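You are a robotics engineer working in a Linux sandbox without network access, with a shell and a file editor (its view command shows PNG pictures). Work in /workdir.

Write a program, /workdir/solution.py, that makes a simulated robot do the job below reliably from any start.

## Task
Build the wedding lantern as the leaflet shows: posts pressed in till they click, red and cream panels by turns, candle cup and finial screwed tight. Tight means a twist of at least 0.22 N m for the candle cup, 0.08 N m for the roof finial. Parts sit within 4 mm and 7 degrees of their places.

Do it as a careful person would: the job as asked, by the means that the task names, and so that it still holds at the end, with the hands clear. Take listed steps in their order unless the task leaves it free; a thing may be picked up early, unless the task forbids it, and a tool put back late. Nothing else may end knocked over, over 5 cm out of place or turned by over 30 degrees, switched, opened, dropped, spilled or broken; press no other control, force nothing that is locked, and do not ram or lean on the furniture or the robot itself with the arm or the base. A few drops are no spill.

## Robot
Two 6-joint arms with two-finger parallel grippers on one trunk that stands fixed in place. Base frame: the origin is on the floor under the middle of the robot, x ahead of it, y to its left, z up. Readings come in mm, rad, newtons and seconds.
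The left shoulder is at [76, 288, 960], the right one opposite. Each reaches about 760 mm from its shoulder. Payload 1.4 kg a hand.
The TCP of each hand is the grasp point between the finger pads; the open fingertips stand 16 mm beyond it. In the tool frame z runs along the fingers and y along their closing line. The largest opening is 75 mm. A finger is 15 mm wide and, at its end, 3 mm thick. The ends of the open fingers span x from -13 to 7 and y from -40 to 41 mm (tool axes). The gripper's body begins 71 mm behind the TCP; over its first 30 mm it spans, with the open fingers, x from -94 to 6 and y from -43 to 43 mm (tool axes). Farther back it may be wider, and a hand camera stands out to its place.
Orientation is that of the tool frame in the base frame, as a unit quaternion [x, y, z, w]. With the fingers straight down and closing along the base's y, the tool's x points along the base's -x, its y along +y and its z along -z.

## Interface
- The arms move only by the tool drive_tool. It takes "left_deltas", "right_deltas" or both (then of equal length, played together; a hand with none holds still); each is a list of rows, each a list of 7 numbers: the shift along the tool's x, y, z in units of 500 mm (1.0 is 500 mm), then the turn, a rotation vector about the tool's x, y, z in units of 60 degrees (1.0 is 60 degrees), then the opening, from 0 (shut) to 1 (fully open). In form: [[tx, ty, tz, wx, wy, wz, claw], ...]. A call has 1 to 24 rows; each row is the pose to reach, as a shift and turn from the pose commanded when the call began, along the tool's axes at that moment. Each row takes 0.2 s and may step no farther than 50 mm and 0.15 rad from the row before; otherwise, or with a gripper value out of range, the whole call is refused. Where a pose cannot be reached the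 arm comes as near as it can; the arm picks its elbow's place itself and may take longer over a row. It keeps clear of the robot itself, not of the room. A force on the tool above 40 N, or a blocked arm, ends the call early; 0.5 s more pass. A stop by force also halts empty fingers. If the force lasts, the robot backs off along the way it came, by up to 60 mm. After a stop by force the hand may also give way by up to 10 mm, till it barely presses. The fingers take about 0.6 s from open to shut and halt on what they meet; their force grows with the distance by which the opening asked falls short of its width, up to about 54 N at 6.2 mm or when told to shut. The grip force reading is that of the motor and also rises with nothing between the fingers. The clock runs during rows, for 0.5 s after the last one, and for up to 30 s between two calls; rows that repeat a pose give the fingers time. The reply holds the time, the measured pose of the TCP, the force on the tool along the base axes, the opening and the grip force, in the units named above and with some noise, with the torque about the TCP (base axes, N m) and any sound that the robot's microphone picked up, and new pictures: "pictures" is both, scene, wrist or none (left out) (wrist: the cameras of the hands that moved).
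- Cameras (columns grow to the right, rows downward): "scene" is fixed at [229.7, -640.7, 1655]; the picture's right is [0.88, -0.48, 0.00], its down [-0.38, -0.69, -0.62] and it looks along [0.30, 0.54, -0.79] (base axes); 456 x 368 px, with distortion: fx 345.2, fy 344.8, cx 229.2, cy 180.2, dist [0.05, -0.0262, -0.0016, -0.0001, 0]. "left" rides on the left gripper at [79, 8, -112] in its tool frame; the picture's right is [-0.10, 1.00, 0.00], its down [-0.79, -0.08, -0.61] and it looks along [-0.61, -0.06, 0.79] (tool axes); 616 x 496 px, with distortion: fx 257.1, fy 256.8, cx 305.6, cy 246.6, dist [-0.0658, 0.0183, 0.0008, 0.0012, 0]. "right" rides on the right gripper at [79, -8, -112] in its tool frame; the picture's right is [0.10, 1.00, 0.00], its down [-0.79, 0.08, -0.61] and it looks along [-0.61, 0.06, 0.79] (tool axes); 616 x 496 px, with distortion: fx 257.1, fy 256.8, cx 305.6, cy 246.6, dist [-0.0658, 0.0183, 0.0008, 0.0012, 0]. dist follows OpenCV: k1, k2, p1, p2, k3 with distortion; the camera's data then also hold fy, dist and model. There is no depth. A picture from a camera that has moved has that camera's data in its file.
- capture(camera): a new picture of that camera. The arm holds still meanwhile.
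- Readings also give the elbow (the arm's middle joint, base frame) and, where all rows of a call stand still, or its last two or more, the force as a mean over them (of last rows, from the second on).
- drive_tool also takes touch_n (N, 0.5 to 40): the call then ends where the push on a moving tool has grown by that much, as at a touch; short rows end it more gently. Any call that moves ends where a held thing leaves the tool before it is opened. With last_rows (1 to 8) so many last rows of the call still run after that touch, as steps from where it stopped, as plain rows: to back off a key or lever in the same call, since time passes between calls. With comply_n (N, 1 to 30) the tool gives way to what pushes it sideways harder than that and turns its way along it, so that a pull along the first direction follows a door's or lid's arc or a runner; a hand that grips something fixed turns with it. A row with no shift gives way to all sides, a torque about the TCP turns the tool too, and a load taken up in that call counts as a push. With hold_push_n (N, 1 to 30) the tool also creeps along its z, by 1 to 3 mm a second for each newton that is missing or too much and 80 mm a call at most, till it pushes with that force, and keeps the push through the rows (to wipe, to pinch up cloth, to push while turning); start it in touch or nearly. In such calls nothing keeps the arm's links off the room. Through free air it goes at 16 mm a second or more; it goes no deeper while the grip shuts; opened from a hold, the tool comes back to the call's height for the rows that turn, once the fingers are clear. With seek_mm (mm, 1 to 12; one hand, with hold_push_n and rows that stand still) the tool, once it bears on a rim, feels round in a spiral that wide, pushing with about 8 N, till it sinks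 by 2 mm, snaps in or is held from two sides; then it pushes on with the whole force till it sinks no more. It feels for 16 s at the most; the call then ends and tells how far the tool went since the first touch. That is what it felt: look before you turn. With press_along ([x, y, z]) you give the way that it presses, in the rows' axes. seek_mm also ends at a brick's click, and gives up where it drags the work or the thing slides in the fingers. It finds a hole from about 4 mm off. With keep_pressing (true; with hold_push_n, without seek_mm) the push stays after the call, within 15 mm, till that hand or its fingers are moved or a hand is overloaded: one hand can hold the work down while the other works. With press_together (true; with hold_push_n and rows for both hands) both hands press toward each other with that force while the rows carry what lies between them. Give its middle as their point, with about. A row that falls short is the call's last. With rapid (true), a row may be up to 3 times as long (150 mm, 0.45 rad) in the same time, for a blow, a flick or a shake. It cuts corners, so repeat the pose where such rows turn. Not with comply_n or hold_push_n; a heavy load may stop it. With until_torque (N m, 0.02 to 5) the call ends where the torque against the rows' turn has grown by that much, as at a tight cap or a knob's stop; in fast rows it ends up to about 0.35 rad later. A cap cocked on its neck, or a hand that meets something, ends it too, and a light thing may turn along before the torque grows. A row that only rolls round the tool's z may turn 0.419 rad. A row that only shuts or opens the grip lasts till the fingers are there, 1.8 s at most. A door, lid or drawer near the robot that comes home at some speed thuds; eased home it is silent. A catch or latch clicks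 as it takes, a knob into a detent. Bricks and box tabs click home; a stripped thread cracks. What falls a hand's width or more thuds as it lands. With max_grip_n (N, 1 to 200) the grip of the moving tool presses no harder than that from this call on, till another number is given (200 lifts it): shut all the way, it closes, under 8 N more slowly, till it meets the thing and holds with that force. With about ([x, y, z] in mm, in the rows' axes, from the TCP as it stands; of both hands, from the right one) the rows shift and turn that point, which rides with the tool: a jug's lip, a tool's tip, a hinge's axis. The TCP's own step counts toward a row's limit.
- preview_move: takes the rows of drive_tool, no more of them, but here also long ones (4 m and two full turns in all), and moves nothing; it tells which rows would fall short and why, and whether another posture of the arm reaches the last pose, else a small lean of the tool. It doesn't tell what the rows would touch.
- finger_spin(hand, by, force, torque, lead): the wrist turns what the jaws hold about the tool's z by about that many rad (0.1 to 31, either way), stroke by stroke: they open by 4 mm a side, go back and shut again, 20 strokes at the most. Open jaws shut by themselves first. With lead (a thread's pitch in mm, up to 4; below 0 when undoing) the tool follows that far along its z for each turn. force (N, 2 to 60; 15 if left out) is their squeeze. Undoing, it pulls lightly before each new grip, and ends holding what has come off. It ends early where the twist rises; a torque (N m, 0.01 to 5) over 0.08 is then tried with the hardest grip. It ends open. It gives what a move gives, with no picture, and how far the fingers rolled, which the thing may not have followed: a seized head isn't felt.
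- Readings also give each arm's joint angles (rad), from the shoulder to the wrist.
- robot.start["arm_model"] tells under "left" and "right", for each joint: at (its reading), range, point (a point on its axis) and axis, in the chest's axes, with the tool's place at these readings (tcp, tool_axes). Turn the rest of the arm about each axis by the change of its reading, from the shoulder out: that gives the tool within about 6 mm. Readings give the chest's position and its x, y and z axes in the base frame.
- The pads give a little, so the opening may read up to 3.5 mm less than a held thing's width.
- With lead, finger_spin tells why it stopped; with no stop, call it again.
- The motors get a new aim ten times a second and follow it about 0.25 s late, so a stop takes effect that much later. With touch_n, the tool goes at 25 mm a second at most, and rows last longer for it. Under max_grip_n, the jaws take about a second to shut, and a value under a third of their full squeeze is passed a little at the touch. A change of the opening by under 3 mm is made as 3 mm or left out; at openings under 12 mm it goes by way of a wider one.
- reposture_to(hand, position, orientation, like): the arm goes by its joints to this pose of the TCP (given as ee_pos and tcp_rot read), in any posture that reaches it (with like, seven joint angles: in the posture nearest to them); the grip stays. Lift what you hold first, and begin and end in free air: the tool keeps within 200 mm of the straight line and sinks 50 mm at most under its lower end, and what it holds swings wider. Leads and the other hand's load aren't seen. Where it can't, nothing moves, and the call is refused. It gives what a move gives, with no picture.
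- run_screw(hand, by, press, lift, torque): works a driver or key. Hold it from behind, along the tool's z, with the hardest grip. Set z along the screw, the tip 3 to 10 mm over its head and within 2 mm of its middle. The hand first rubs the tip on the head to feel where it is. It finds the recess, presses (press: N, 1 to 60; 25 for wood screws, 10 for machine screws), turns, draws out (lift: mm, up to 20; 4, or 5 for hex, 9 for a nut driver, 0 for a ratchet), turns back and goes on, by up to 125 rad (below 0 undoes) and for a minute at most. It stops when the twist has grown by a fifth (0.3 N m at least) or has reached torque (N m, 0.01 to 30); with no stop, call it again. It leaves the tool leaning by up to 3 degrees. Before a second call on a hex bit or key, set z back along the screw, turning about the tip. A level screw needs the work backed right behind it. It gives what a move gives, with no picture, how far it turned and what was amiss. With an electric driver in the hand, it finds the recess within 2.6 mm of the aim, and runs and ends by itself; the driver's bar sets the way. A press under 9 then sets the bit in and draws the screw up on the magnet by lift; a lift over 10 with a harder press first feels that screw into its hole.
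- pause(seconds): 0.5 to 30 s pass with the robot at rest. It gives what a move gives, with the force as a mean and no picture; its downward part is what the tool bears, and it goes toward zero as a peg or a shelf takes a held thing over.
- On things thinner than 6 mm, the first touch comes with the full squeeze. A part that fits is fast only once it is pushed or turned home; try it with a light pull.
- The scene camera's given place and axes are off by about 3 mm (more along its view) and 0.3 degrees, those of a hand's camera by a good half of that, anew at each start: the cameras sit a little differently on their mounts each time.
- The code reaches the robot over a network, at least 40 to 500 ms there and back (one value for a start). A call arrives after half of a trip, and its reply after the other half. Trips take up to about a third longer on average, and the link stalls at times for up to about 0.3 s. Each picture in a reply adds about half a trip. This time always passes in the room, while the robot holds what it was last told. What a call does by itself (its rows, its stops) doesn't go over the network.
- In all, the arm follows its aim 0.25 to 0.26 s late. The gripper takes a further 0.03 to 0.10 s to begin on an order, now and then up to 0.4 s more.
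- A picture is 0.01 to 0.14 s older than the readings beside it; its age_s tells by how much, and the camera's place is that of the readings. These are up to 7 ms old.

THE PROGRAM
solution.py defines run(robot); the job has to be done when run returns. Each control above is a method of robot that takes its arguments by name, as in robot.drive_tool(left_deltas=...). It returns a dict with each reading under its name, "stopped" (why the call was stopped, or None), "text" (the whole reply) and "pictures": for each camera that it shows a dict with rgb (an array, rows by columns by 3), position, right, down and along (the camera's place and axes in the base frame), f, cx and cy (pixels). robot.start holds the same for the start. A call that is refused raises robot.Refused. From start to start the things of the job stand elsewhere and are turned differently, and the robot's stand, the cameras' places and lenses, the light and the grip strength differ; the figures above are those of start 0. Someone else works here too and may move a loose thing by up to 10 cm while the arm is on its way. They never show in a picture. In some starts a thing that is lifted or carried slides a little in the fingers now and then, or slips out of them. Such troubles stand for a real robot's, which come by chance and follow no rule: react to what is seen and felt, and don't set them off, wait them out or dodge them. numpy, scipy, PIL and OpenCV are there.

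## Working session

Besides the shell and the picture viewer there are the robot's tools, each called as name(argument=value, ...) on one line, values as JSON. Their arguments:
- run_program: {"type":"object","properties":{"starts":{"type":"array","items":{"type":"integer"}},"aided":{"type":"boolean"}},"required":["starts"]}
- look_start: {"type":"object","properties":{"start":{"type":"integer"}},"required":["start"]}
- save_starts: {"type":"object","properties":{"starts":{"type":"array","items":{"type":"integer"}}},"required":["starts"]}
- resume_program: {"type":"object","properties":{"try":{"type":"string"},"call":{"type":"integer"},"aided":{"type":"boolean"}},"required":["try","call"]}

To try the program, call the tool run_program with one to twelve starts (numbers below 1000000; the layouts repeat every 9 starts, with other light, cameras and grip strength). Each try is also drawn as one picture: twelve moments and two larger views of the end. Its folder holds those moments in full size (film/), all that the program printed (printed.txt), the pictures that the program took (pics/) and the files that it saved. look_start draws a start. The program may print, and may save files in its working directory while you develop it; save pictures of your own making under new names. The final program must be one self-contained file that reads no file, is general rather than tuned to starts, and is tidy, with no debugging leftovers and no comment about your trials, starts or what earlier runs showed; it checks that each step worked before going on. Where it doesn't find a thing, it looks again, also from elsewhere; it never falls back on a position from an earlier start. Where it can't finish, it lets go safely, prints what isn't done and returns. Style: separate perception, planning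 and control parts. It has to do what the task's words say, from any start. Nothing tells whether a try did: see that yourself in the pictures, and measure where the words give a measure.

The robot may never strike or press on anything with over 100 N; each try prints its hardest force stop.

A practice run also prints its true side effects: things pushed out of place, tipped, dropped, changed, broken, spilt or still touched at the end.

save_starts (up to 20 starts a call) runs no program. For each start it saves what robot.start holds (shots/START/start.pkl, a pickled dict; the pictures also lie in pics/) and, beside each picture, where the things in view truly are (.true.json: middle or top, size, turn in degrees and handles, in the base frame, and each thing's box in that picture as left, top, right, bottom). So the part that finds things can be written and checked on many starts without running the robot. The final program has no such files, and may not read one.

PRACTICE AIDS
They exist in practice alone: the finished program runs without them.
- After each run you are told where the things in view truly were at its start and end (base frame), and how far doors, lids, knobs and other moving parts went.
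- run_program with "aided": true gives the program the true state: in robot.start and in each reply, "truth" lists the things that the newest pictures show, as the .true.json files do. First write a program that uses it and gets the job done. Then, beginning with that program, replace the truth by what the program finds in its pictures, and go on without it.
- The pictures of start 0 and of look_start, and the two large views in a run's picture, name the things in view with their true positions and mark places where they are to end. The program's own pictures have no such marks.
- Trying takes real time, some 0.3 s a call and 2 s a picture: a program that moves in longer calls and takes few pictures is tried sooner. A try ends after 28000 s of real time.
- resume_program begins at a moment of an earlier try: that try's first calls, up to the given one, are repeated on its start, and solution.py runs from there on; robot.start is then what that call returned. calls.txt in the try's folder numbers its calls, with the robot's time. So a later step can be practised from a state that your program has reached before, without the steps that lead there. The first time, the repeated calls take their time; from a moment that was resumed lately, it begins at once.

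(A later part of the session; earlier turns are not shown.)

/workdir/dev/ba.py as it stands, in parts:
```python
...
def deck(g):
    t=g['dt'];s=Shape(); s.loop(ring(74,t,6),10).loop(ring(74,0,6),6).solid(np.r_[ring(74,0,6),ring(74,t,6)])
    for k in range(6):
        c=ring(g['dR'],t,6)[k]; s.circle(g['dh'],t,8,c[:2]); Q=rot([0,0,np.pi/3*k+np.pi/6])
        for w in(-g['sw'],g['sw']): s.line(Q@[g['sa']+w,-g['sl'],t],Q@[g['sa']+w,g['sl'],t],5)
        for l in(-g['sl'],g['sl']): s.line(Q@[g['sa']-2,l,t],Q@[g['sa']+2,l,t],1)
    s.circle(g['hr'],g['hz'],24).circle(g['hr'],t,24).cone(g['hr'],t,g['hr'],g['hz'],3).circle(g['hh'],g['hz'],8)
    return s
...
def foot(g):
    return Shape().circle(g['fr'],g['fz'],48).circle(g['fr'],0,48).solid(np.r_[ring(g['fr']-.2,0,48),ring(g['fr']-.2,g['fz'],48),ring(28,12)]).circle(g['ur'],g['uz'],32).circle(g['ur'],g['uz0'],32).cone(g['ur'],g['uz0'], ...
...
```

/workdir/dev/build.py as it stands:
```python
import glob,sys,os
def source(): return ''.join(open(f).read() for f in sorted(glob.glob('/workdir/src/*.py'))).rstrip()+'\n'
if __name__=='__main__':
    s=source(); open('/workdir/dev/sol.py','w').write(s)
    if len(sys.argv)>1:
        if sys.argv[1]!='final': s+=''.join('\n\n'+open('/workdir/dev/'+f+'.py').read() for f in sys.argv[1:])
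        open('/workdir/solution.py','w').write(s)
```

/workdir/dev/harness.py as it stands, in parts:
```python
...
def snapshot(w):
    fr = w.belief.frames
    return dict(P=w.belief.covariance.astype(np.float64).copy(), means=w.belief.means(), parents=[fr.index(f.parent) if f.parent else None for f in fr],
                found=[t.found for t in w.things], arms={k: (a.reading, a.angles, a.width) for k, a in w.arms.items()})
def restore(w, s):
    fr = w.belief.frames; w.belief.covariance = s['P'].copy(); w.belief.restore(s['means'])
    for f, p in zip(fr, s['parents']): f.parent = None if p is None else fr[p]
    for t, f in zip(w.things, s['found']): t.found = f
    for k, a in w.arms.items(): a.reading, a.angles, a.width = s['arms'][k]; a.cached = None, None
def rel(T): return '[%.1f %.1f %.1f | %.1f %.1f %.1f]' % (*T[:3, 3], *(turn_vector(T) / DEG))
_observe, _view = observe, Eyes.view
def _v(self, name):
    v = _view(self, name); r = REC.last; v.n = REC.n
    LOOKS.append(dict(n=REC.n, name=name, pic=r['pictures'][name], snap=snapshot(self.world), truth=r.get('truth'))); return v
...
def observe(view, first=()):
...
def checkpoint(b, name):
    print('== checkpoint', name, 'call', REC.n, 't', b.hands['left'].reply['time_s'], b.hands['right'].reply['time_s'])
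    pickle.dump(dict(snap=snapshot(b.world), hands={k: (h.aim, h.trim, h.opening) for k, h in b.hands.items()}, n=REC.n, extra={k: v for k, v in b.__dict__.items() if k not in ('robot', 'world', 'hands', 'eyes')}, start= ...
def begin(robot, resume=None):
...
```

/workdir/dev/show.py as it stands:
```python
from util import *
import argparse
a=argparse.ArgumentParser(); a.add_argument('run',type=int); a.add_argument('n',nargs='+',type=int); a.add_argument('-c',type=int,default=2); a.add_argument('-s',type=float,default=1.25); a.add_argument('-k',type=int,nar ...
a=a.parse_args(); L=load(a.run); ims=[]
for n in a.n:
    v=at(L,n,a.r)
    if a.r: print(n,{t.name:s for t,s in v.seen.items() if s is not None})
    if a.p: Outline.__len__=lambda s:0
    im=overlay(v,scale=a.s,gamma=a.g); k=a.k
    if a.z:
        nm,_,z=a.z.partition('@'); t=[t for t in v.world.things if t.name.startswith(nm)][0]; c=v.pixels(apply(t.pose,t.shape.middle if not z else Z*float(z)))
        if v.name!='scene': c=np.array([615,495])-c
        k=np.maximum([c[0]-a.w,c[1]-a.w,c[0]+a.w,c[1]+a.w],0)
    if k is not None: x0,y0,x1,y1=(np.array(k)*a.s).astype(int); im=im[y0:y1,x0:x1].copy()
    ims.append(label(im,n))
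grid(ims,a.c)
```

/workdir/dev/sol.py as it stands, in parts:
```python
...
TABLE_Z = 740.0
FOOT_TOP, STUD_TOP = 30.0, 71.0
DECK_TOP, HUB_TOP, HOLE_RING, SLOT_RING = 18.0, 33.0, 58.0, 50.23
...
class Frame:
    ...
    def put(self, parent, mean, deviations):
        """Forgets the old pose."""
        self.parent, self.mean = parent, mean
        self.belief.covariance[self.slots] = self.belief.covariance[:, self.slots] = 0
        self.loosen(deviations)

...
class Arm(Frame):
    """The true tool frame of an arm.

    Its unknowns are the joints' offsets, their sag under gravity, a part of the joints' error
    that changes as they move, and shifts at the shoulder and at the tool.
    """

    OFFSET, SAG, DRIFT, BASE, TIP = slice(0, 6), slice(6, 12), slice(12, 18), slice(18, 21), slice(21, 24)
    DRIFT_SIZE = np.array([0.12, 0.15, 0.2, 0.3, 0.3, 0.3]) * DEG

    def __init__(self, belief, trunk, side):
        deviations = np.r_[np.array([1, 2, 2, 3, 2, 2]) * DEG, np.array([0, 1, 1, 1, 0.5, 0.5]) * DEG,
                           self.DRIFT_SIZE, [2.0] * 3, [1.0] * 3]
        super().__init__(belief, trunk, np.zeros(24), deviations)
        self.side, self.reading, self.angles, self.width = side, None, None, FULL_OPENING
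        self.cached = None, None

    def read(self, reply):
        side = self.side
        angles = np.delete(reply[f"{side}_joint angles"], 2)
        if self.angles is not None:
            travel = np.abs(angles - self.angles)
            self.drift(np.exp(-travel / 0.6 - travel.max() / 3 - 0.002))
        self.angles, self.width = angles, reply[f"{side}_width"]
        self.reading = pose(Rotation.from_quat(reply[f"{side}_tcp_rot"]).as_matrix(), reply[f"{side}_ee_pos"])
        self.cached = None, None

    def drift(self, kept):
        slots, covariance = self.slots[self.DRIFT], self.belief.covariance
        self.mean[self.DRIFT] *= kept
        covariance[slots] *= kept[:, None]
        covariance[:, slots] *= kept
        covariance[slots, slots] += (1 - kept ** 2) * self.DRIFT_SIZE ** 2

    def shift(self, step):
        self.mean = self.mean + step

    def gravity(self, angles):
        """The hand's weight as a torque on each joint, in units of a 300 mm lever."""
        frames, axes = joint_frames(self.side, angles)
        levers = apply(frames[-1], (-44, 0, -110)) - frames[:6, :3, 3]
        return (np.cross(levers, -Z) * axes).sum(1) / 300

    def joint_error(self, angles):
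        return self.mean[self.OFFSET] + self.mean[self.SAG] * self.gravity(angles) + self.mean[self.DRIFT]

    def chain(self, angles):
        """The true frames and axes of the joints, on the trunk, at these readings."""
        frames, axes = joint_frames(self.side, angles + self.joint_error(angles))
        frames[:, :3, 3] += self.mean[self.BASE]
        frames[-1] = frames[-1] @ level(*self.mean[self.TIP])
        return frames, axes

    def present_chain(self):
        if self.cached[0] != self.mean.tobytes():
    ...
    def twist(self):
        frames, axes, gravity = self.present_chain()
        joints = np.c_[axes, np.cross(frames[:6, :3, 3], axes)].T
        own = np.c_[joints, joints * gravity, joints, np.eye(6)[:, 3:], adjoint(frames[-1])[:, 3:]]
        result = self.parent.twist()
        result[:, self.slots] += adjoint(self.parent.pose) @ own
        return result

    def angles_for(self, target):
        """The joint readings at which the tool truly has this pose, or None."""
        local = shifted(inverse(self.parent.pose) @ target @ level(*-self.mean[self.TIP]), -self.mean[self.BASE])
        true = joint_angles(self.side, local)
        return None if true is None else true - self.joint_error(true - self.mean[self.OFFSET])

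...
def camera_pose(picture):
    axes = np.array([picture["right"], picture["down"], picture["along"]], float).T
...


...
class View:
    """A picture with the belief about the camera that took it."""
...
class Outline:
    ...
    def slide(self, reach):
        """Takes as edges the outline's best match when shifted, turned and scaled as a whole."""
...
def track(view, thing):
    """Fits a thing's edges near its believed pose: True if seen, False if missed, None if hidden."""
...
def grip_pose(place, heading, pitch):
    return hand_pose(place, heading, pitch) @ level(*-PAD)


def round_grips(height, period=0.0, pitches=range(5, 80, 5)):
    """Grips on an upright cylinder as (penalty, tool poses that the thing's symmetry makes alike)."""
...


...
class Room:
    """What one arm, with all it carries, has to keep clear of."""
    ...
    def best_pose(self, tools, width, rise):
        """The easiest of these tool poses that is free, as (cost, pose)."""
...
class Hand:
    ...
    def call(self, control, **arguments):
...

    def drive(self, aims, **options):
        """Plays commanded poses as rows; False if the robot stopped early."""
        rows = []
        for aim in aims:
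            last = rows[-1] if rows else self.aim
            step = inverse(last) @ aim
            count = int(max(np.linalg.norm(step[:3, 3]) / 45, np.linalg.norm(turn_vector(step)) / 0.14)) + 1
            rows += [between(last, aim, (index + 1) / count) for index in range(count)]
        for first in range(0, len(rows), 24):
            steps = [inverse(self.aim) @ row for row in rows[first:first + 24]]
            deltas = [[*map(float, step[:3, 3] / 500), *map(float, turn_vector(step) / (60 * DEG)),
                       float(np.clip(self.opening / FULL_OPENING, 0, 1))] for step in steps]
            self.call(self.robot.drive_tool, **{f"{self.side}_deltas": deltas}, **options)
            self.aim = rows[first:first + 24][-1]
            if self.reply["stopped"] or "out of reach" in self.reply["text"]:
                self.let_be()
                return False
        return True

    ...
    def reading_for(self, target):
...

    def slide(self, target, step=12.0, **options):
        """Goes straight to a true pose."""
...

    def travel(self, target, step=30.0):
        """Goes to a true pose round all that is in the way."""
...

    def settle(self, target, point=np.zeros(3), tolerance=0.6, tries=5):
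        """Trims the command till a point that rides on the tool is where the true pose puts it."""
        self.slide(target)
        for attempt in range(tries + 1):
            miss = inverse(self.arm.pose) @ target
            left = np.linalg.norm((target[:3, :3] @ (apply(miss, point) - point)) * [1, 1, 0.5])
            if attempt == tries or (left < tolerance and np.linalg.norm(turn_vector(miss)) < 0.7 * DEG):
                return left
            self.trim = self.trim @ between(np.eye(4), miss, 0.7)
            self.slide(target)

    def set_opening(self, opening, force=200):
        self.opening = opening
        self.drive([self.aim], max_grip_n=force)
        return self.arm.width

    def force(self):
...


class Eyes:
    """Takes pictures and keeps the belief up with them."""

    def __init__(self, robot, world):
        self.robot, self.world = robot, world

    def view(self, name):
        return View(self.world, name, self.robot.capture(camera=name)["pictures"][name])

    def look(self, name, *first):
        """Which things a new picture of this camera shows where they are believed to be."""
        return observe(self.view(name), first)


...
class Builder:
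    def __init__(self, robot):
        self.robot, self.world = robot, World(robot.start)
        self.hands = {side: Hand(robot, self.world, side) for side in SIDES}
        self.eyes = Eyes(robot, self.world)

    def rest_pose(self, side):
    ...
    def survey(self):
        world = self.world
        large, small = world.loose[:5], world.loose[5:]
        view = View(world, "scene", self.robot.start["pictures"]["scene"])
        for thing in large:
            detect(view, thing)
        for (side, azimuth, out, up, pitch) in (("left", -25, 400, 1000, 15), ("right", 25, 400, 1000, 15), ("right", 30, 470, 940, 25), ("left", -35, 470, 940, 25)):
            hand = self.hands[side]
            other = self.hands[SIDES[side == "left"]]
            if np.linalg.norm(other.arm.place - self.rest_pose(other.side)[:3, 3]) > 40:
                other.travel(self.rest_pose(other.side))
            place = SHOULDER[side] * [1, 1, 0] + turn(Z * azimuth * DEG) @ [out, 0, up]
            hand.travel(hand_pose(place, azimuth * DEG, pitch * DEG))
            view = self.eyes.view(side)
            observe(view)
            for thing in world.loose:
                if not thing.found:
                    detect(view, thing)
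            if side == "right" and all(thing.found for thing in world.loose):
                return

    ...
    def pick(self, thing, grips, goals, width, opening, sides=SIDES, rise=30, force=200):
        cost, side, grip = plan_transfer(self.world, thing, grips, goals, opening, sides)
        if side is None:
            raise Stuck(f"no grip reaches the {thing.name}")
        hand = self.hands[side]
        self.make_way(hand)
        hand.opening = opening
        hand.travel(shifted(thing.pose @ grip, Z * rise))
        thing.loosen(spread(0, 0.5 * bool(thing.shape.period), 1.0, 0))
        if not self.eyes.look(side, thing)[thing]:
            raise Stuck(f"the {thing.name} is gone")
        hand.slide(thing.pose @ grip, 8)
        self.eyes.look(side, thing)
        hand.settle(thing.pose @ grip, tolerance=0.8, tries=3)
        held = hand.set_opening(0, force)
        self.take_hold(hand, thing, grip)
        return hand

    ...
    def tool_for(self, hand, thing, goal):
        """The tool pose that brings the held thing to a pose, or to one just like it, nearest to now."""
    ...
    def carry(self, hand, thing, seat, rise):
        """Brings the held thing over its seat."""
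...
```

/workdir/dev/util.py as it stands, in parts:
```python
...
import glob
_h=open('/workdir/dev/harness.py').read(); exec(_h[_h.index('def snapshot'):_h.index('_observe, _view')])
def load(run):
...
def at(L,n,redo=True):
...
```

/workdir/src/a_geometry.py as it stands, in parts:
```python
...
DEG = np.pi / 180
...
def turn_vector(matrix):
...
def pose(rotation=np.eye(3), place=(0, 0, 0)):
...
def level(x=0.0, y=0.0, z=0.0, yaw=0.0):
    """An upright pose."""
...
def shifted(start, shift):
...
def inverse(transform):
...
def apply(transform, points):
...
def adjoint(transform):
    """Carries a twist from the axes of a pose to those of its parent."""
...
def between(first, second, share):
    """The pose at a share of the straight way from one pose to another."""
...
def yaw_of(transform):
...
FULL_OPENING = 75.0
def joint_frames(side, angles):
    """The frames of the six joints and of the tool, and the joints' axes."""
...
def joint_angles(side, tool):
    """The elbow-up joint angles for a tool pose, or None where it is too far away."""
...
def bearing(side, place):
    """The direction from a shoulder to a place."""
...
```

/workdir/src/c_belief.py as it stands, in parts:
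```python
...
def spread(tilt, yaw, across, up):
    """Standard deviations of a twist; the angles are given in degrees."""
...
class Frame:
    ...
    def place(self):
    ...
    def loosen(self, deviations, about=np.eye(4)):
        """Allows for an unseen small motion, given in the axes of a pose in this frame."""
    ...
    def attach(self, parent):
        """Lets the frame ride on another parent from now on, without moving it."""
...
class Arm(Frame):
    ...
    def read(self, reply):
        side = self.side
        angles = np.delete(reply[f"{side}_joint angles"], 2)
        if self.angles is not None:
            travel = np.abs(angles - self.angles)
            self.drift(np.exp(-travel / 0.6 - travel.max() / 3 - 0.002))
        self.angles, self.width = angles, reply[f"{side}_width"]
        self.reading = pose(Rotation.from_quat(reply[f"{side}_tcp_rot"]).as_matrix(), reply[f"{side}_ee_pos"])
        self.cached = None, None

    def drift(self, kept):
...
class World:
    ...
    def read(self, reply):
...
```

View /workdir/view/a.png

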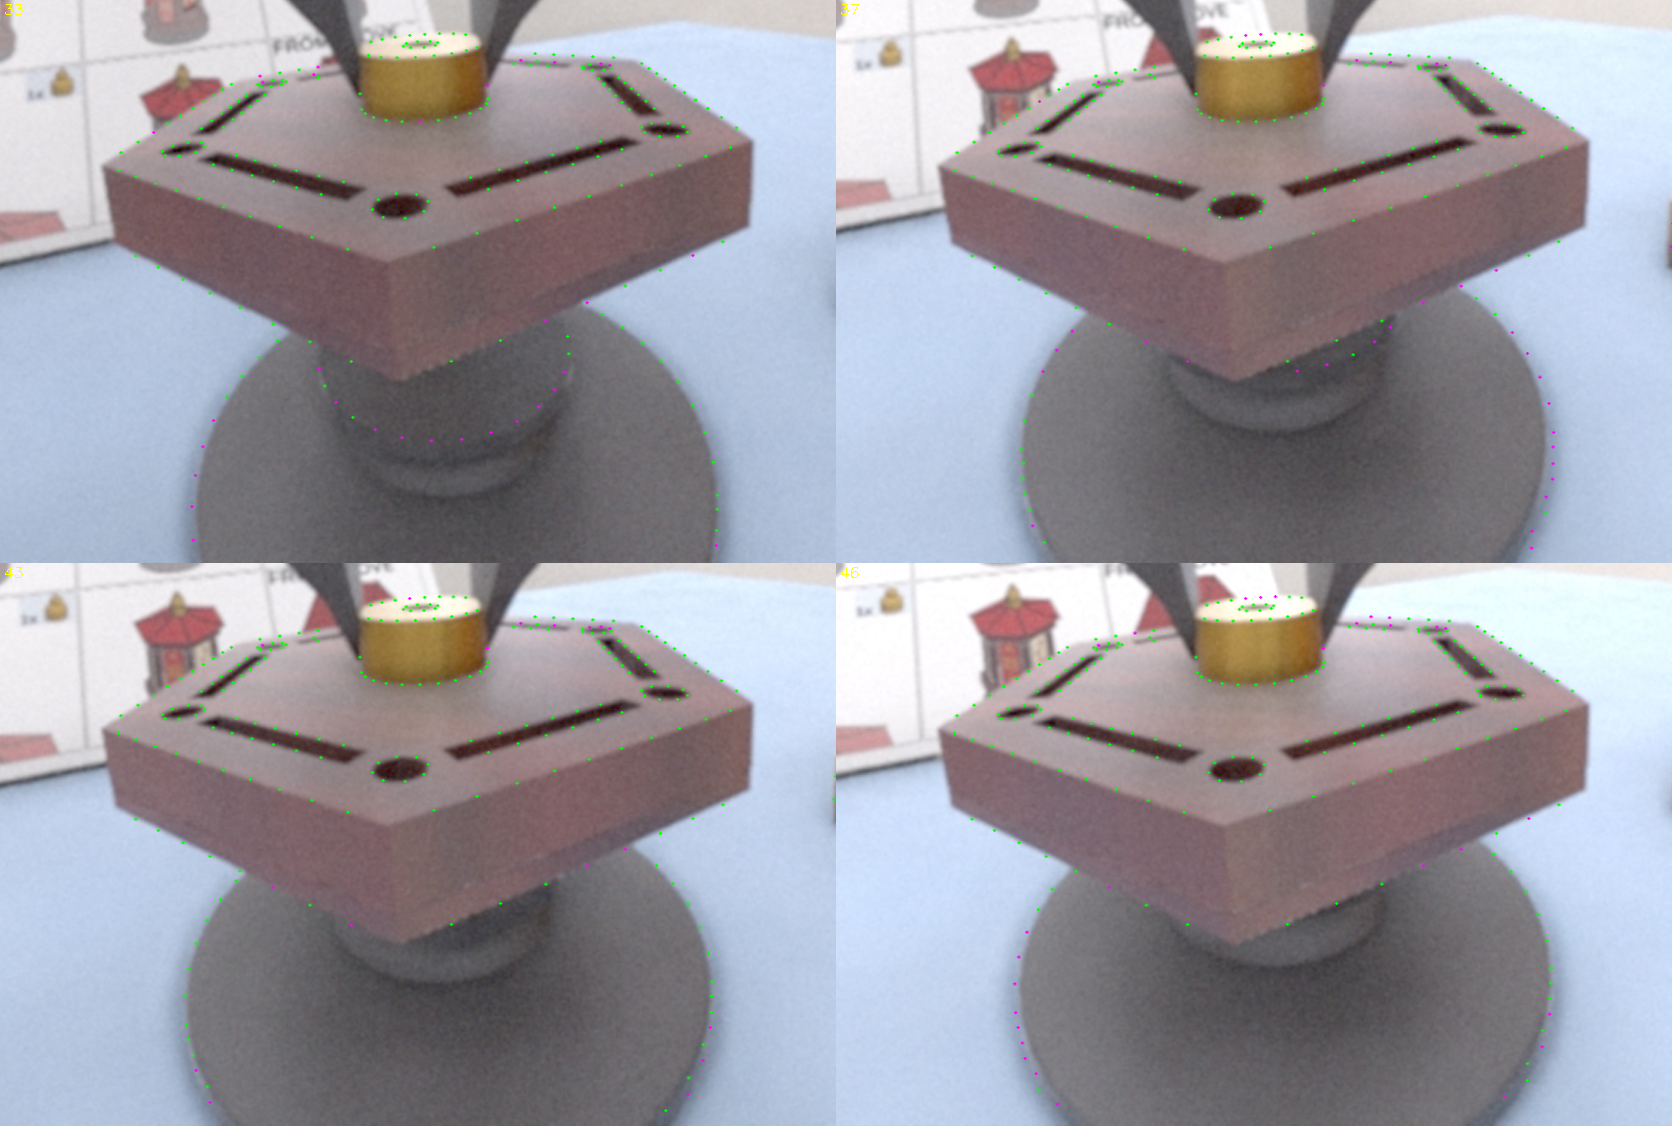

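```bash
cd /workdir; python3 - <<'EOF'
s=open('src/c_belief.py').read()
s=s.replace("self.drift(np.exp(-travel / 0.6 - travel.max() / 3 - 0.002))","self.drift(np.exp(-travel / 0.6 - travel.max() / 3 - min(travel.max() * 15, 0.06)))")
open('src/c_belief.py','w').write(s)
EOF
cat > dev/x.py <<'EOF'
def script(robot):
    b = begin(robot, (6, 'hover')); w = b.world; h = b.hands['left']
    seat = lambda: level(*w.foot.place[:2], TABLE_Z + FOOT_TOP, 28 * DEG)
    def look(s=1):
        w.deck.loosen(spread(.5*s, 0.2, 0.3*s, 0.3*s)); b.eyes.look(h.side, w.deck, w.foot); print('   seen', rel(inverse(seat()) @ w.deck.pose))
    look()
    T = b.tool_for(h, w.deck, seat() @ level(0, 0, 46)); h.settle(T, w.deck.mean[:3, 3], 0.7, 3)
    h.slide(shifted(T, -Z * 50), 5); print('  down', rel(inverse(seat()) @ w.deck.pose), h.force()); look()
    h.set_opening(50); w.deck.attach(w.foot); look(3)
    h.slide(shifted(h.arm.pose, Z * 40)); look()
    h.travel(b.rest_pose('left'))
    checkpoint(b, 'deck')
    h = b.hands['right']; T = grip_pose(w.deck.place + [-25, -12, 110], 25 * DEG, 32 * DEG); h.travel(T); b.eyes.look('right', w.deck)
    rng = np.random.default_rng(0)
    for k in range(16):
        h.slide(shifted(T, rng.uniform(-3, 3, 3))); b.eyes.look('right', w.deck)
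    cs = lambda: w.deck.pose @ level(0, 0, HUB_TOP)
    h = b.pick(w.cup, round_grips(21), [cs()], 40, 58, sides=['right'])
    print(h.arm.width); h.slide(shifted(h.arm.pose, Z * 30), 6)
    w.cup.loosen(spread(1, 0, 0.5, 0.5)); b.eyes.look(h.side, w.cup); print(rel(w.cup.mean), h.force())
    b.carry(h, w.cup, cs, 16)
    w.cup.loosen(spread(.3, 0, 0.2, 0.2)); b.eyes.look(h.side, w.cup, w.deck); print(rel(inverse(cs()) @ w.cup.pose))
    checkpoint(b, 'cup')
EOF
python3 dev/build.py harness x
```

```text
(no output)
```

resume_program(try="006_start0", call=32)

```text
start 0: the program ran to its end; ended at 97 s after 54 calls; force stops 0; side effects: lant cup is still touched; picture: runs/008_start0/film.png
truly, at the start (base frame, mm): lantern deck middle [533.0, 154.0, 756.0], turned -98.0 degrees; battery candle middle [460.0, -56.0, 768.0], turned -119.0 degrees; wedding panel middle [477.0, -225.0, 803.0], turned -90.0 degrees; blossom panel middle [476.0, -387.0, 803.0], turned -90.0 degrees; wedding panel middle [477.0, -279.0, 803.0], turned -90.0 degrees; blossom panel middle [476.0, -441.0, 803.0], turned -90.0 degrees; wedding panel middle [476.0, -333.0, 803.0], turned -90.0 degrees; blossom panel middle [475.0, -495.0, 803.0], turned -90.0 degrees; lantern crown middle [661.0, 361.0, 748.0], turned -98.0 degrees; lantern roof middle [696.0, 180.0, 772.0], turned -96.0 degrees; candle cup middle [493.0, 36.0, 754.0], turned -108.0 degrees; lantern post middle [548.0, -226.0, 818.0], turned -90.0 degrees; lantern post middle [548.0, -280.0, 818.0], turned -90.0 degrees; lantern post middle [547.0, -334.0, 818.0], turned -90.0 degrees; lantern post middle [547.0, -388.0, 818.0], turned -90.0 degrees; lantern post middle [547.0, -442.0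, 818.0], turned -90.0 degrees
truly, at the end (base frame, mm): lantern deck middle [600.0, -67.0, 787.0], turned -93.0 degrees; battery candle middle [460.0, -56.0, 768.0], turned -119.0 degrees; wedding panel middle [477.0, -225.0, 803.0], turned -90.0 degrees; blossom panel middle [476.0, -387.0, 803.0], turned -90.0 degrees; wedding panel middle [477.0, -279.0, 803.0], turned -90.0 degrees; blossom panel middle [476.0, -441.0, 803.0], turned -90.0 degrees; wedding panel middle [476.0, -333.0, 803.0], turned -90.0 degrees; blossom panel middle [475.0, -495.0, 803.0], turned -90.0 degrees; lantern crown middle [661.0, 361.0, 748.0], turned -98.0 degrees; lantern roof middle [696.0, 180.0, 772.0], turned -96.0 degrees; candle cup middle [598.0, -64.0, 834.0], turned -120.0 degrees; lantern post middle [548.0, -226.0, 818.0], turned -90.0 degrees; lantern post middle [548.0, -280.0, 818.0], turned -90.0 degrees; lantern post middle [547.0, -334.0, 818.0], turned -90.0 degrees; lantern post middle [547.0, -388.0, 818.0], turned -90.0 degrees; lantern post middle [547.0, -442.0, 818.0], turned -90.0 degrees
2 | 0.0 -0.3 0.3]
  down [0.4 -0.6 0.6 | -0.1 -0.3 0.2] [ 3.4 -3.4  3.9]
  look #36 left deck True n194 a0.93 d[-0. -0. -0.] foot False n51 a0.22 d[0.2 0.3 0.1] seen 6 missed ['foot'] 0.3s
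   seen [0.1 -0.8 0.5 | -0.0 -0.3 0.1]
  look #38 left deck True n206 a0.83 d[-5.1  3.8 -3. ] foot False n40 a0.25 d[-0.3 -0.   0.5] seen 6 missed ['foot'] 0.3s
   seen [0.4 -1.0 0.5 | -0.2 -0.3 0.1]
  look #40 left deck True n215 a0.97 d[-0.6  0.5  0. ] foot None n10 a0.20 d[-0.3  0.7  0.4] seen 3 missed [] 0.2s
   seen [0.0 -1.0 0.1 | -0.1 -0.1 0.1]
== checkpoint deck call 42 t 62.0 0.0
  look #44 right deck True n243 a0.99 d[ 1.6 -1.4  1. ] seen 3 missed ['foot'] 0.2s
  look #46 right deck True n243 a1.00 d[ 1.  -1.8  0.3] seen 3 missed ['foot'] 0.2s
  look #48 right deck True n243 a0.99 d[-0.4  1.7  0.3] seen 3 missed ['foot'] 0.2s
  look #50 right deck True n243 a0.99 d[ 0.2 -1.2 -0.7] seen 3 missed ['foot'] 0.2s
  look #52 right deck True n243 a0.99 d[ 0.5 -1.1 -0.2] seen 3 missed ['foot'] 0.2s
  look #54 right deck True n243 a0.99 d[ 0.3 -0.   1.3] seen 3 missed ['foot'] 0.2s
  look #56 right deck True n243 a0.99 d[-0.7  1.7 -0.4] seen 3 missed ['foot'] 0.2s
  look #58 right deck True n243 a0.99 d[ 0.2 -0.3 -0.2] seen 3 missed ['foot'] 0.2s
  look #60 right deck True n243 a0.99 d[-0.2  0.4  0.3] seen 3 missed ['foot'] 0.2s
  look #62 right deck True n243 a1.00 d[ 0.8 -1.9 -0.3] seen 3 missed ['foot'] 0.2s
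  look #64 right deck True n243 a1.00 d[ 0.1 -0.8 -0.4] seen 4 missed [] 0.2s
  look #66 right deck True n243 a0.99 d[0.3 0.5 1. ] seen 4 missed [] 0.2s
  look #68 right deck True n243 a0.99 d[-0.3 -0.3 -0.8] seen 3 missed ['foot'] 0.2s
  look #70 right deck True n243 a0.99 d[-0.7  2.3  0.6] seen 3 missed ['foot'] 0.2s
  look #72 right deck True n243 a0.99 d[ 0.2 -0.3 -0.2] seen 3 missed ['foot'] 0.2s
  look #74 right deck True n243 a0.99 d[ 0.5 -1.8 -0.3] seen 4 missed [] 0.2s
  look #76 right deck True n243 a0.98 d[ 0.4 -0.2 -0.1] seen 3 missed ['foot'] 0.2s
  look #78 right candle cup True n99 a0.92 d[-1.4  4.4  2.2] seen 5 missed [] 0.3s
  look #80 right candle cup True n99 a0.99 d[-0.3 -0.5 -0. ] seen 5 missed [] 0.2s
38.9
  look #84 right candle cup True n83 a1.00 d[-0.1 -0.6  0.5] seen 4 missed ['foot'] 0.3s
[10.1 -0.1 26.6 | 51.6 -141.9 -13.9] [ 1.5  0.  -1.9]
  look #86 right candle cup True n83 a0.99 d[-0.1 -0.   0.1] deck True n216 a0.99 d[ 0.5 -3.1 -1.2] seen 3 missed ['foot'] 0.2s
[-1.1 4.3 17.0 | 0.0 0.1 -39.6]
== checkpoint cup call 86 t 62.0 97.0
```

```bash
cd /workdir/dev; cat > t.py <<'EOF'
from util import *
L=load(8); np.set_printoptions(precision=2,formatter={'float':lambda x:'%6.2f'%x})
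R=[];prev=None
for n in range(44,77,2):
    v=at(L,n,False); w=v.world; a=w.arms['right']
    w.deck.loosen(spread(2,2,3,3)); track(v,w.deck); w.deck.loosen(spread(1,1,1,1)); track(v,w.deck)
    rel_=inverse(w.deck.pose)@v.camera.pose; P=camera_pose(L['by'][n]['pic']); E=a.reading
    if not R: D=P@inverse(rel_); M=inverse(E)@P
    err=D@rel_@inverse(P)   # world twist error
    fr,ax=joint_frames('right',a.angles); J=np.c_[ax,np.cross(fr[:6,:3,3],ax)].T
    tw=np.r_[turn_vector(err),err[:3,3]]; dq=np.linalg.solve(J,tw)/DEG
    R.append(dq); d=inverse(E@M)@P
    print(n,'dq',dq,'moved',(a.angles-prev)/DEG if prev is not None else '','pic-read',d[:3,3],turn_vector(d)/DEG); prev=a.angles
print(np.std(R,0))
EOF
python3 t.py; python3 show.py 8 44 78 84 86 -s 1.3
```

```text
44 dq [ -0.00   0.00  -0.00   0.00  -0.00  -0.00] moved  pic-read [ -0.00   0.00   0.00] [ -0.00   0.00  -0.00]
46 dq [  0.22   0.01   0.18  -0.12   0.01   0.04] moved [ -0.23   0.00   0.92  -0.92   0.11  -0.29] pic-read [ -0.13   0.79   0.33] [ -0.03  -0.01  -0.05]
48 dq [ -0.01   0.01   0.27  -0.19  -0.04   0.00] moved [  0.23  -0.57   0.06   0.40   0.06   0.11] pic-read [ -0.21   0.85   0.12] [  0.04   0.05  -0.03]
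50 dq [  0.14  -0.15   0.30  -0.15   0.00   0.06] moved [  0.00   0.69  -1.26   0.40   0.23   0.29] pic-read [ -0.27   0.43   0.32] [ -0.00  -0.01   0.02]
52 dq [  0.24  -0.09   0.18  -0.12   0.03   0.05] moved [ -0.11   0.63  -0.11  -0.17  -0.11   0.00] pic-read [ -0.23   0.57   0.18] [ -0.01   0.07   0.02]
54 dq [  0.33   0.02   0.22  -0.17   0.07   0.10] moved [ -0.63  -0.63   0.17   0.29  -0.29  -0.52] pic-read [ -0.45   0.46   0.43] [  0.03   0.00   0.03]
56 dq [  0.01   0.05   0.09  -0.03  -0.04   0.00] moved [  0.74  -0.29   0.63  -0.11   0.29   0.40] pic-read [ -0.48   0.55   0.14] [  0.01   0.09   0.04]
58 dq [  0.08  -0.01   0.19  -0.12   0.00   0.02] moved [ -0.11  -0.11   0.80  -0.80  -0.11  -0.06] pic-read [ -0.12   0.85   0.32] [  0.06   0.01   0.01]
60 dq [ -0.05  -0.03   0.35  -0.24  -0.08  -0.05] moved [  0.17  -0.11  -0.29   0.40   0.11   0.06] pic-read [  0.18   0.86   0.37] [ -0.03  -0.00   0.04]
62 dq [  0.23  -0.11   0.32  -0.20   0.02   0.04] moved [ -0.17   0.11  -1.20   0.80  -0.11   0.00] pic-read [ -0.12   0.37   0.07] [ -0.02   0.05   0.04]
64 dq [  0.28  -0.13   0.31  -0.13  -0.02   0.05] moved [ -0.11   0.92  -1.15   0.00   0.00   0.00] pic-read [ -0.07   0.86   0.22] [ -0.08   0.06  -0.02]
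66 dq [  0.25   0.11   0.01  -0.01   0.02   0.04] moved [ -0.17  -0.40   1.95  -0.80   0.00  -0.17] pic-read [  0.18   0.69   0.28] [  0.05  -0.04   0.04]
68 dq [  0.22  -0.05   0.21  -0.14   0.02   0.04] moved [  0.00   0.00  -0.52   0.23   0.00   0.00] pic-read [  0.05   0.89   0.38] [ -0.01   0.10   0.01]
70 dq [ -0.03  -0.01   0.21  -0.11  -0.06  -0.01] moved [  0.17  -0.23  -0.11   0.29   0.00   0.11] pic-read [  0.07   0.73   0.46] [  0.02   0.01  -0.01]
72 dq [ -0.00   0.05   0.08  -0.03  -0.01  -0.01] moved [  0.23  -0.17   0.80  -0.40   0.00   0.00] pic-read [ -0.17   0.59   0.20] [ -0.04   0.12   0.04]
74 dq [  0.21  -0.03   0.11  -0.05  -0.02   0.05] moved [ -0.34   0.00  -0.11   0.00   0.00   0.00] pic-read [ -0.14   0.37   0.28] [ -0.04   0.07   0.04]
76 dq [  0.30  -0.11   0.27  -0.15  -0.02   0.02] moved [ -0.29   0.00  -0.40   0.11  -0.06  -0.23] pic-read [ -0.27   1.08   0.29] [  0.09  -0.01  -0.00]
[  0.13   0.07   0.10   0.07   0.04   0.03]
```

View /workdir/view/a.png

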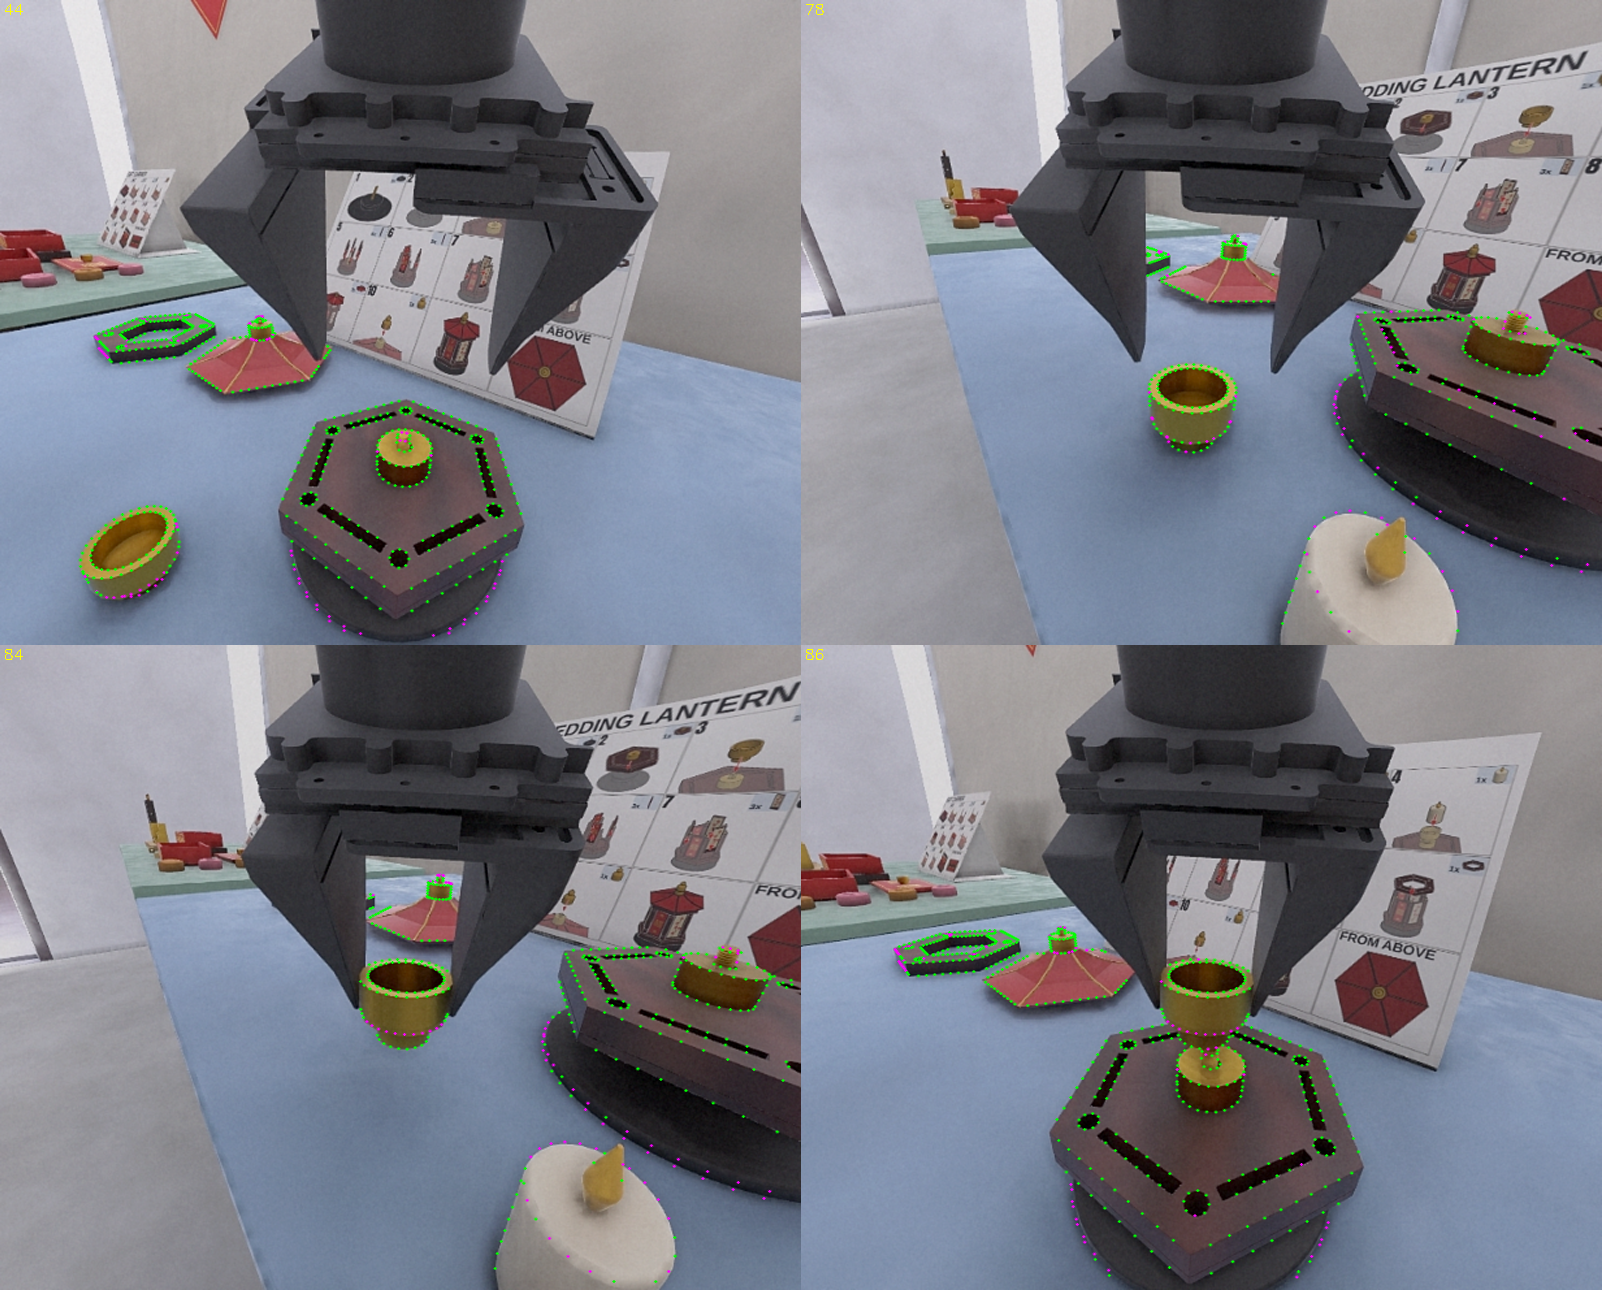

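```bash
cd /workdir; cat > dev/ed.py <<'EOF'
class F:
    def __init__(s,k):
        import glob; s.p=glob.glob(f'/workdir/src/{k}*.py')[0]; s.s=open(s.p).read()
    def rep(s,a,b):
        assert s.s.count(a)==1,(s.s.count(a),a); s.s=s.s.replace(a,b); return s
    def cut(s,a,b,new):
        assert s.s.count(a)==1,(s.s.count(a),a); i=s.s.index(a); j=s.s.index(b,i+len(a)) if b else len(s.s); s.s=s.s[:i]+new+s.s[j:]; return s
    def __enter__(s): return s
    def __exit__(s,e,*a):
        if e is None: open(s.p,'w').write(s.s)
EOF
cd dev; python3 - <<'EOF'
from ed import F
with F('c') as f:
    f.cut('''    Its unknowns are the joints' offsets''','    def drift(self','''    Its unknowns are the joints' offsets, their sag under gravity, a part of the joints' error
    that changes as they move, shifts at the shoulder and at the tool, and the play of the first
    joint: half its width, and where in it the arm now lies.
    """

    OFFSET, SAG, DRIFT, BASE, TIP = slice(0, 6), slice(6, 12), slice(12, 18), slice(18, 21), slice(21, 24)
    PLAY, SLACK = 24, 25
    DRIFT_SIZE = np.array([0.08, 0.15, 0.2, 0.3, 0.25, 0.25]) * DEG

    def __init__(self, belief, trunk, side):
        deviations = np.r_[np.array([1, 2, 2, 3, 2, 2]) * DEG, np.array([0, 1, 1, 1, 0.5, 0.5]) * DEG,
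                           self.DRIFT_SIZE, [2.0] * 3, [1.0] * 3, 0.05 * DEG, 0.1 * DEG]
        super().__init__(belief, trunk, np.r_[np.zeros(24), 0.14 * DEG, 0], deviations)
        self.side, self.reading, self.angles, self.width = side, None, None, FULL_OPENING
        self.motor = None                   # the last angle of the first joint's motor
        self.cached = None, None

    def read(self, reply):
        side = self.side
        self.reading = pose(Rotation.from_quat(reply[f"{side}_tcp_rot"]).as_matrix(), reply[f"{side}_ee_pos"])
        angles = joint_angles(side, self.reading)
        rough = np.delete(reply[f"{side}_joint angles"], 2)
        if angles is None or np.abs(angles - rough).max() > 0.02:
            angles = rough
        if self.angles is not None:
            travel = np.abs(angles - self.angles)
            self.drift(np.exp(-travel / 0.6 - travel.max() / 3 - min(travel.max() * 5, 0.04)))
            self.take_up_play(angles[0])
        self.angles, self.motor, self.width = angles, angles[0], reply[f"{side}_width"]
        self.cached = None, None

    def take_up_play(self, motor):
        """Follows the first joint's motor, which drags the arm along only at the ends of the play."""
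        step, self.motor = motor - self.motor, motor
        play, slack, covariance = self.slots[self.PLAY], self.slots[self.SLACK], self.belief.covariance
        self.mean[self.SLACK] -= step
        if abs(self.mean[self.SLACK]) > abs(self.mean[self.PLAY]) + 0.05 * DEG:
            sign = np.sign(self.mean[self.SLACK])
            self.mean[self.SLACK] = sign * self.mean[self.PLAY]
            covariance[slack] = sign * covariance[play]
            covariance[:, slack] = sign * covariance[:, play]
        covariance[slack, slack] += min(abs(step), 0.05 * DEG) ** 2

''')
    f.rep('''        return self.mean[self.OFFSET] + self.mean[self.SAG] * self.gravity(angles) + self.mean[self.DRIFT]''','''        error = self.mean[self.OFFSET] + self.mean[self.SAG] * self.gravity(angles) + self.mean[self.DRIFT]
        error[0] += self.mean[self.SLACK]
        return error''')
    f.rep("adjoint(frames[-1])[:, 3:]]","adjoint(frames[-1])[:, 3:],\n                    np.zeros(6), joints[:, 0]]")
    f.rep('''        return None if true is None else true - self.joint_error(true - self.mean[self.OFFSET])''','''        if true is None:
            return None
        angles = true - self.joint_error(true - self.mean[self.OFFSET])
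        step = angles[0] - self.angles[0]
        if abs(step) > 0.03 * DEG:
            angles[0] += self.mean[self.SLACK] + np.sign(step) * abs(self.mean[self.PLAY])
        return angles''')
with F('f') as f:
    f.rep('''            self.call(self.robot.drive_tool, **{f"{self.side}_deltas": deltas}, **options)
''','''            for row in rows[first:first + 24][:-1]:
                angles = joint_angles(self.side, row @ inverse(self.trim))
                if angles is not None:
                    self.arm.take_up_play(angles[0])
            self.call(self.robot.drive_tool, **{f"{self.side}_deltas": deltas}, **options)
''')
    f.cut("    def settle(","    def set_opening",'''    def miss(self, target, point):
        """How far a point that rides on the tool is from where a true pose puts it; height counts less."""
        turned = np.linalg.norm(turn_vector(inverse(target) @ self.arm.pose))
        return max(np.linalg.norm((apply(target, point) - apply(self.arm.pose, point)) * [1, 1, 0.3]), turned / DEG * 0.7)

    def settle(self, target, point=np.zeros(3), tolerance=0.6, tries=5):
        """Goes to a true pose and trims the command till the readings say that it is there."""
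        for _ in range(tries):
            if self.miss(target, point) < tolerance:
                break
            self.slide(target)
            lag = inverse(self.arm.reading) @ self.aim
            self.trim = between(self.trim, lag, 0.6)

''')
    f.cut("class Eyes:",None,'''    def view(self, camera=None):
        """A new picture of this hand's camera or of the scene, with the arm at rest."""
        self.drive([self.aim], pictures="scene" if camera else "wrist")
        return View(self.world, camera or self.side, self.reply["pictures"][camera or self.side])

    def look(self, *first):
        """Which things a new picture shows where they are believed to be."""
        return observe(self.view(), first)


''')
with F('g') as f:
    f.rep("        self.eyes = Eyes(robot, self.world)\n","").rep("self.eyes.view(side)","hand.view()")
    f.s=f.s.replace("self.eyes.look(side, ","hand.look(")
s=open('harness.py').read()
s=s.replace("Eyes.view","Hand.view").replace("def _v(self, name):\n    v = _view(self, name);","def _v(self, camera=None):\n    v = _view(self, camera); name = v.name;")
s=s.replace("a.reading, a.angles, a.width = s['arms'][k];","a.reading, a.angles, a.width = s['arms'][k]; a.motor = a.angles[0];")
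s=s.replace('''    fr = w.belief.frames; w.belief.covariance = s['P'].copy(); w.belief.restore(s['means'])''','''    fr = w.belief.frames
    if len(s['P']) != len(w.belief.covariance):
        keep = np.concatenate([f.slots[:len(m)] if m.ndim == 1 else f.slots for f, m in zip(fr, s['means'])]); w.belief.covariance[np.ix_(keep, keep)] = s['P']
        w.belief.restore([np.r_[m, f.mean[len(m):]] if m.ndim == 1 else m for f, m in zip(fr, s['means'])])
    else: w.belief.covariance = s['P'].copy(); w.belief.restore(s['means'])''')
open('harness.py','w').write(s)
EOF
cat > x.py <<'EOF'
def script(robot):
    b = begin(robot, (8, 'cup')); w = b.world; h = b.hands['right']
    cs = lambda: w.deck.pose @ level(0, 0, HUB_TOP)
    def look(s=1):
        w.cup.loosen(spread(.5*s, 0, 0.3*s, 0.3*s)); h.look(w.deck, w.cup); print('   seen', rel(inverse(cs()) @ w.cup.pose), 'deck yaw %.1f' % (yaw_of(w.deck.pose) / DEG), w.deck.place)
    grip = inverse(w.cup.mean); g0 = np.arctan2(-grip[0, 1], grip[1, 1]); pitch = np.arccos(-grip[2, 2]); B = bearing('right', w.deck.place)
    room = Room(w, 'right', [w.cup]); print('pitch', pitch / DEG)
    for p in (30, 35, 40, 45, 50):
        ok = [a for a in range(-90, 91, 5) if np.isfinite(room.best_pose([grip_pose(cs()[:3, 3] + Z * 25, B + a * DEG, p * DEG)], 54, 5)[0])]; print(p, ok[:1], ok[-1:])
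    def tool(a, up): return level(*(cs()[:3, 3] + Z * up), B + a * DEG - g0) @ inverse(w.cup.mean)
    h.settle(tool(30, 12), w.cup.mean[:3, 3]); look(); h.settle(tool(30, 12), w.cup.mean[:3, 3]); look()
    h.slide(tool(30, 2), 3); print(h.force()); look()
    up = (inverse(cs()) @ w.cup.pose)[2, 3]
    for k in range(12):
        h.drive([h.reading_for(tool(a, up - 2)) @ h.trim for a in range(25, -31, -5)])
        print(k, 'F', h.force(), 'M', h.reply['right_moment'], rel(inverse(cs()) @ w.cup.pose))
        w.cup.attach(w.deck); h.set_opening(52); look(2); up = (inverse(cs()) @ w.cup.pose)[2, 3]
        w.cup.attach(h.arm); w.cup.mean = inverse(grip); w.cup.attach(w.deck)
        w.cup.put(w.deck, level(0, 0, HUB_TOP + up), spread(1, 0, .5, .5))
        tl = lambda a: level(*(cs()[:3, 3] + Z * up), B + a * DEG - g0) @ grip
        h.drive([h.reading_for(tl(a)) @ h.trim for a in range(-22, 31, 7)]); h.settle(tl(30), tolerance=1, tries=2)
        h.set_opening(0); w.cup.attach(h.arm); w.cup.mean = inverse(grip)
    checkpoint(b, 'screw')
EOF
python3 build.py harness x
```

```text
(no output)
```

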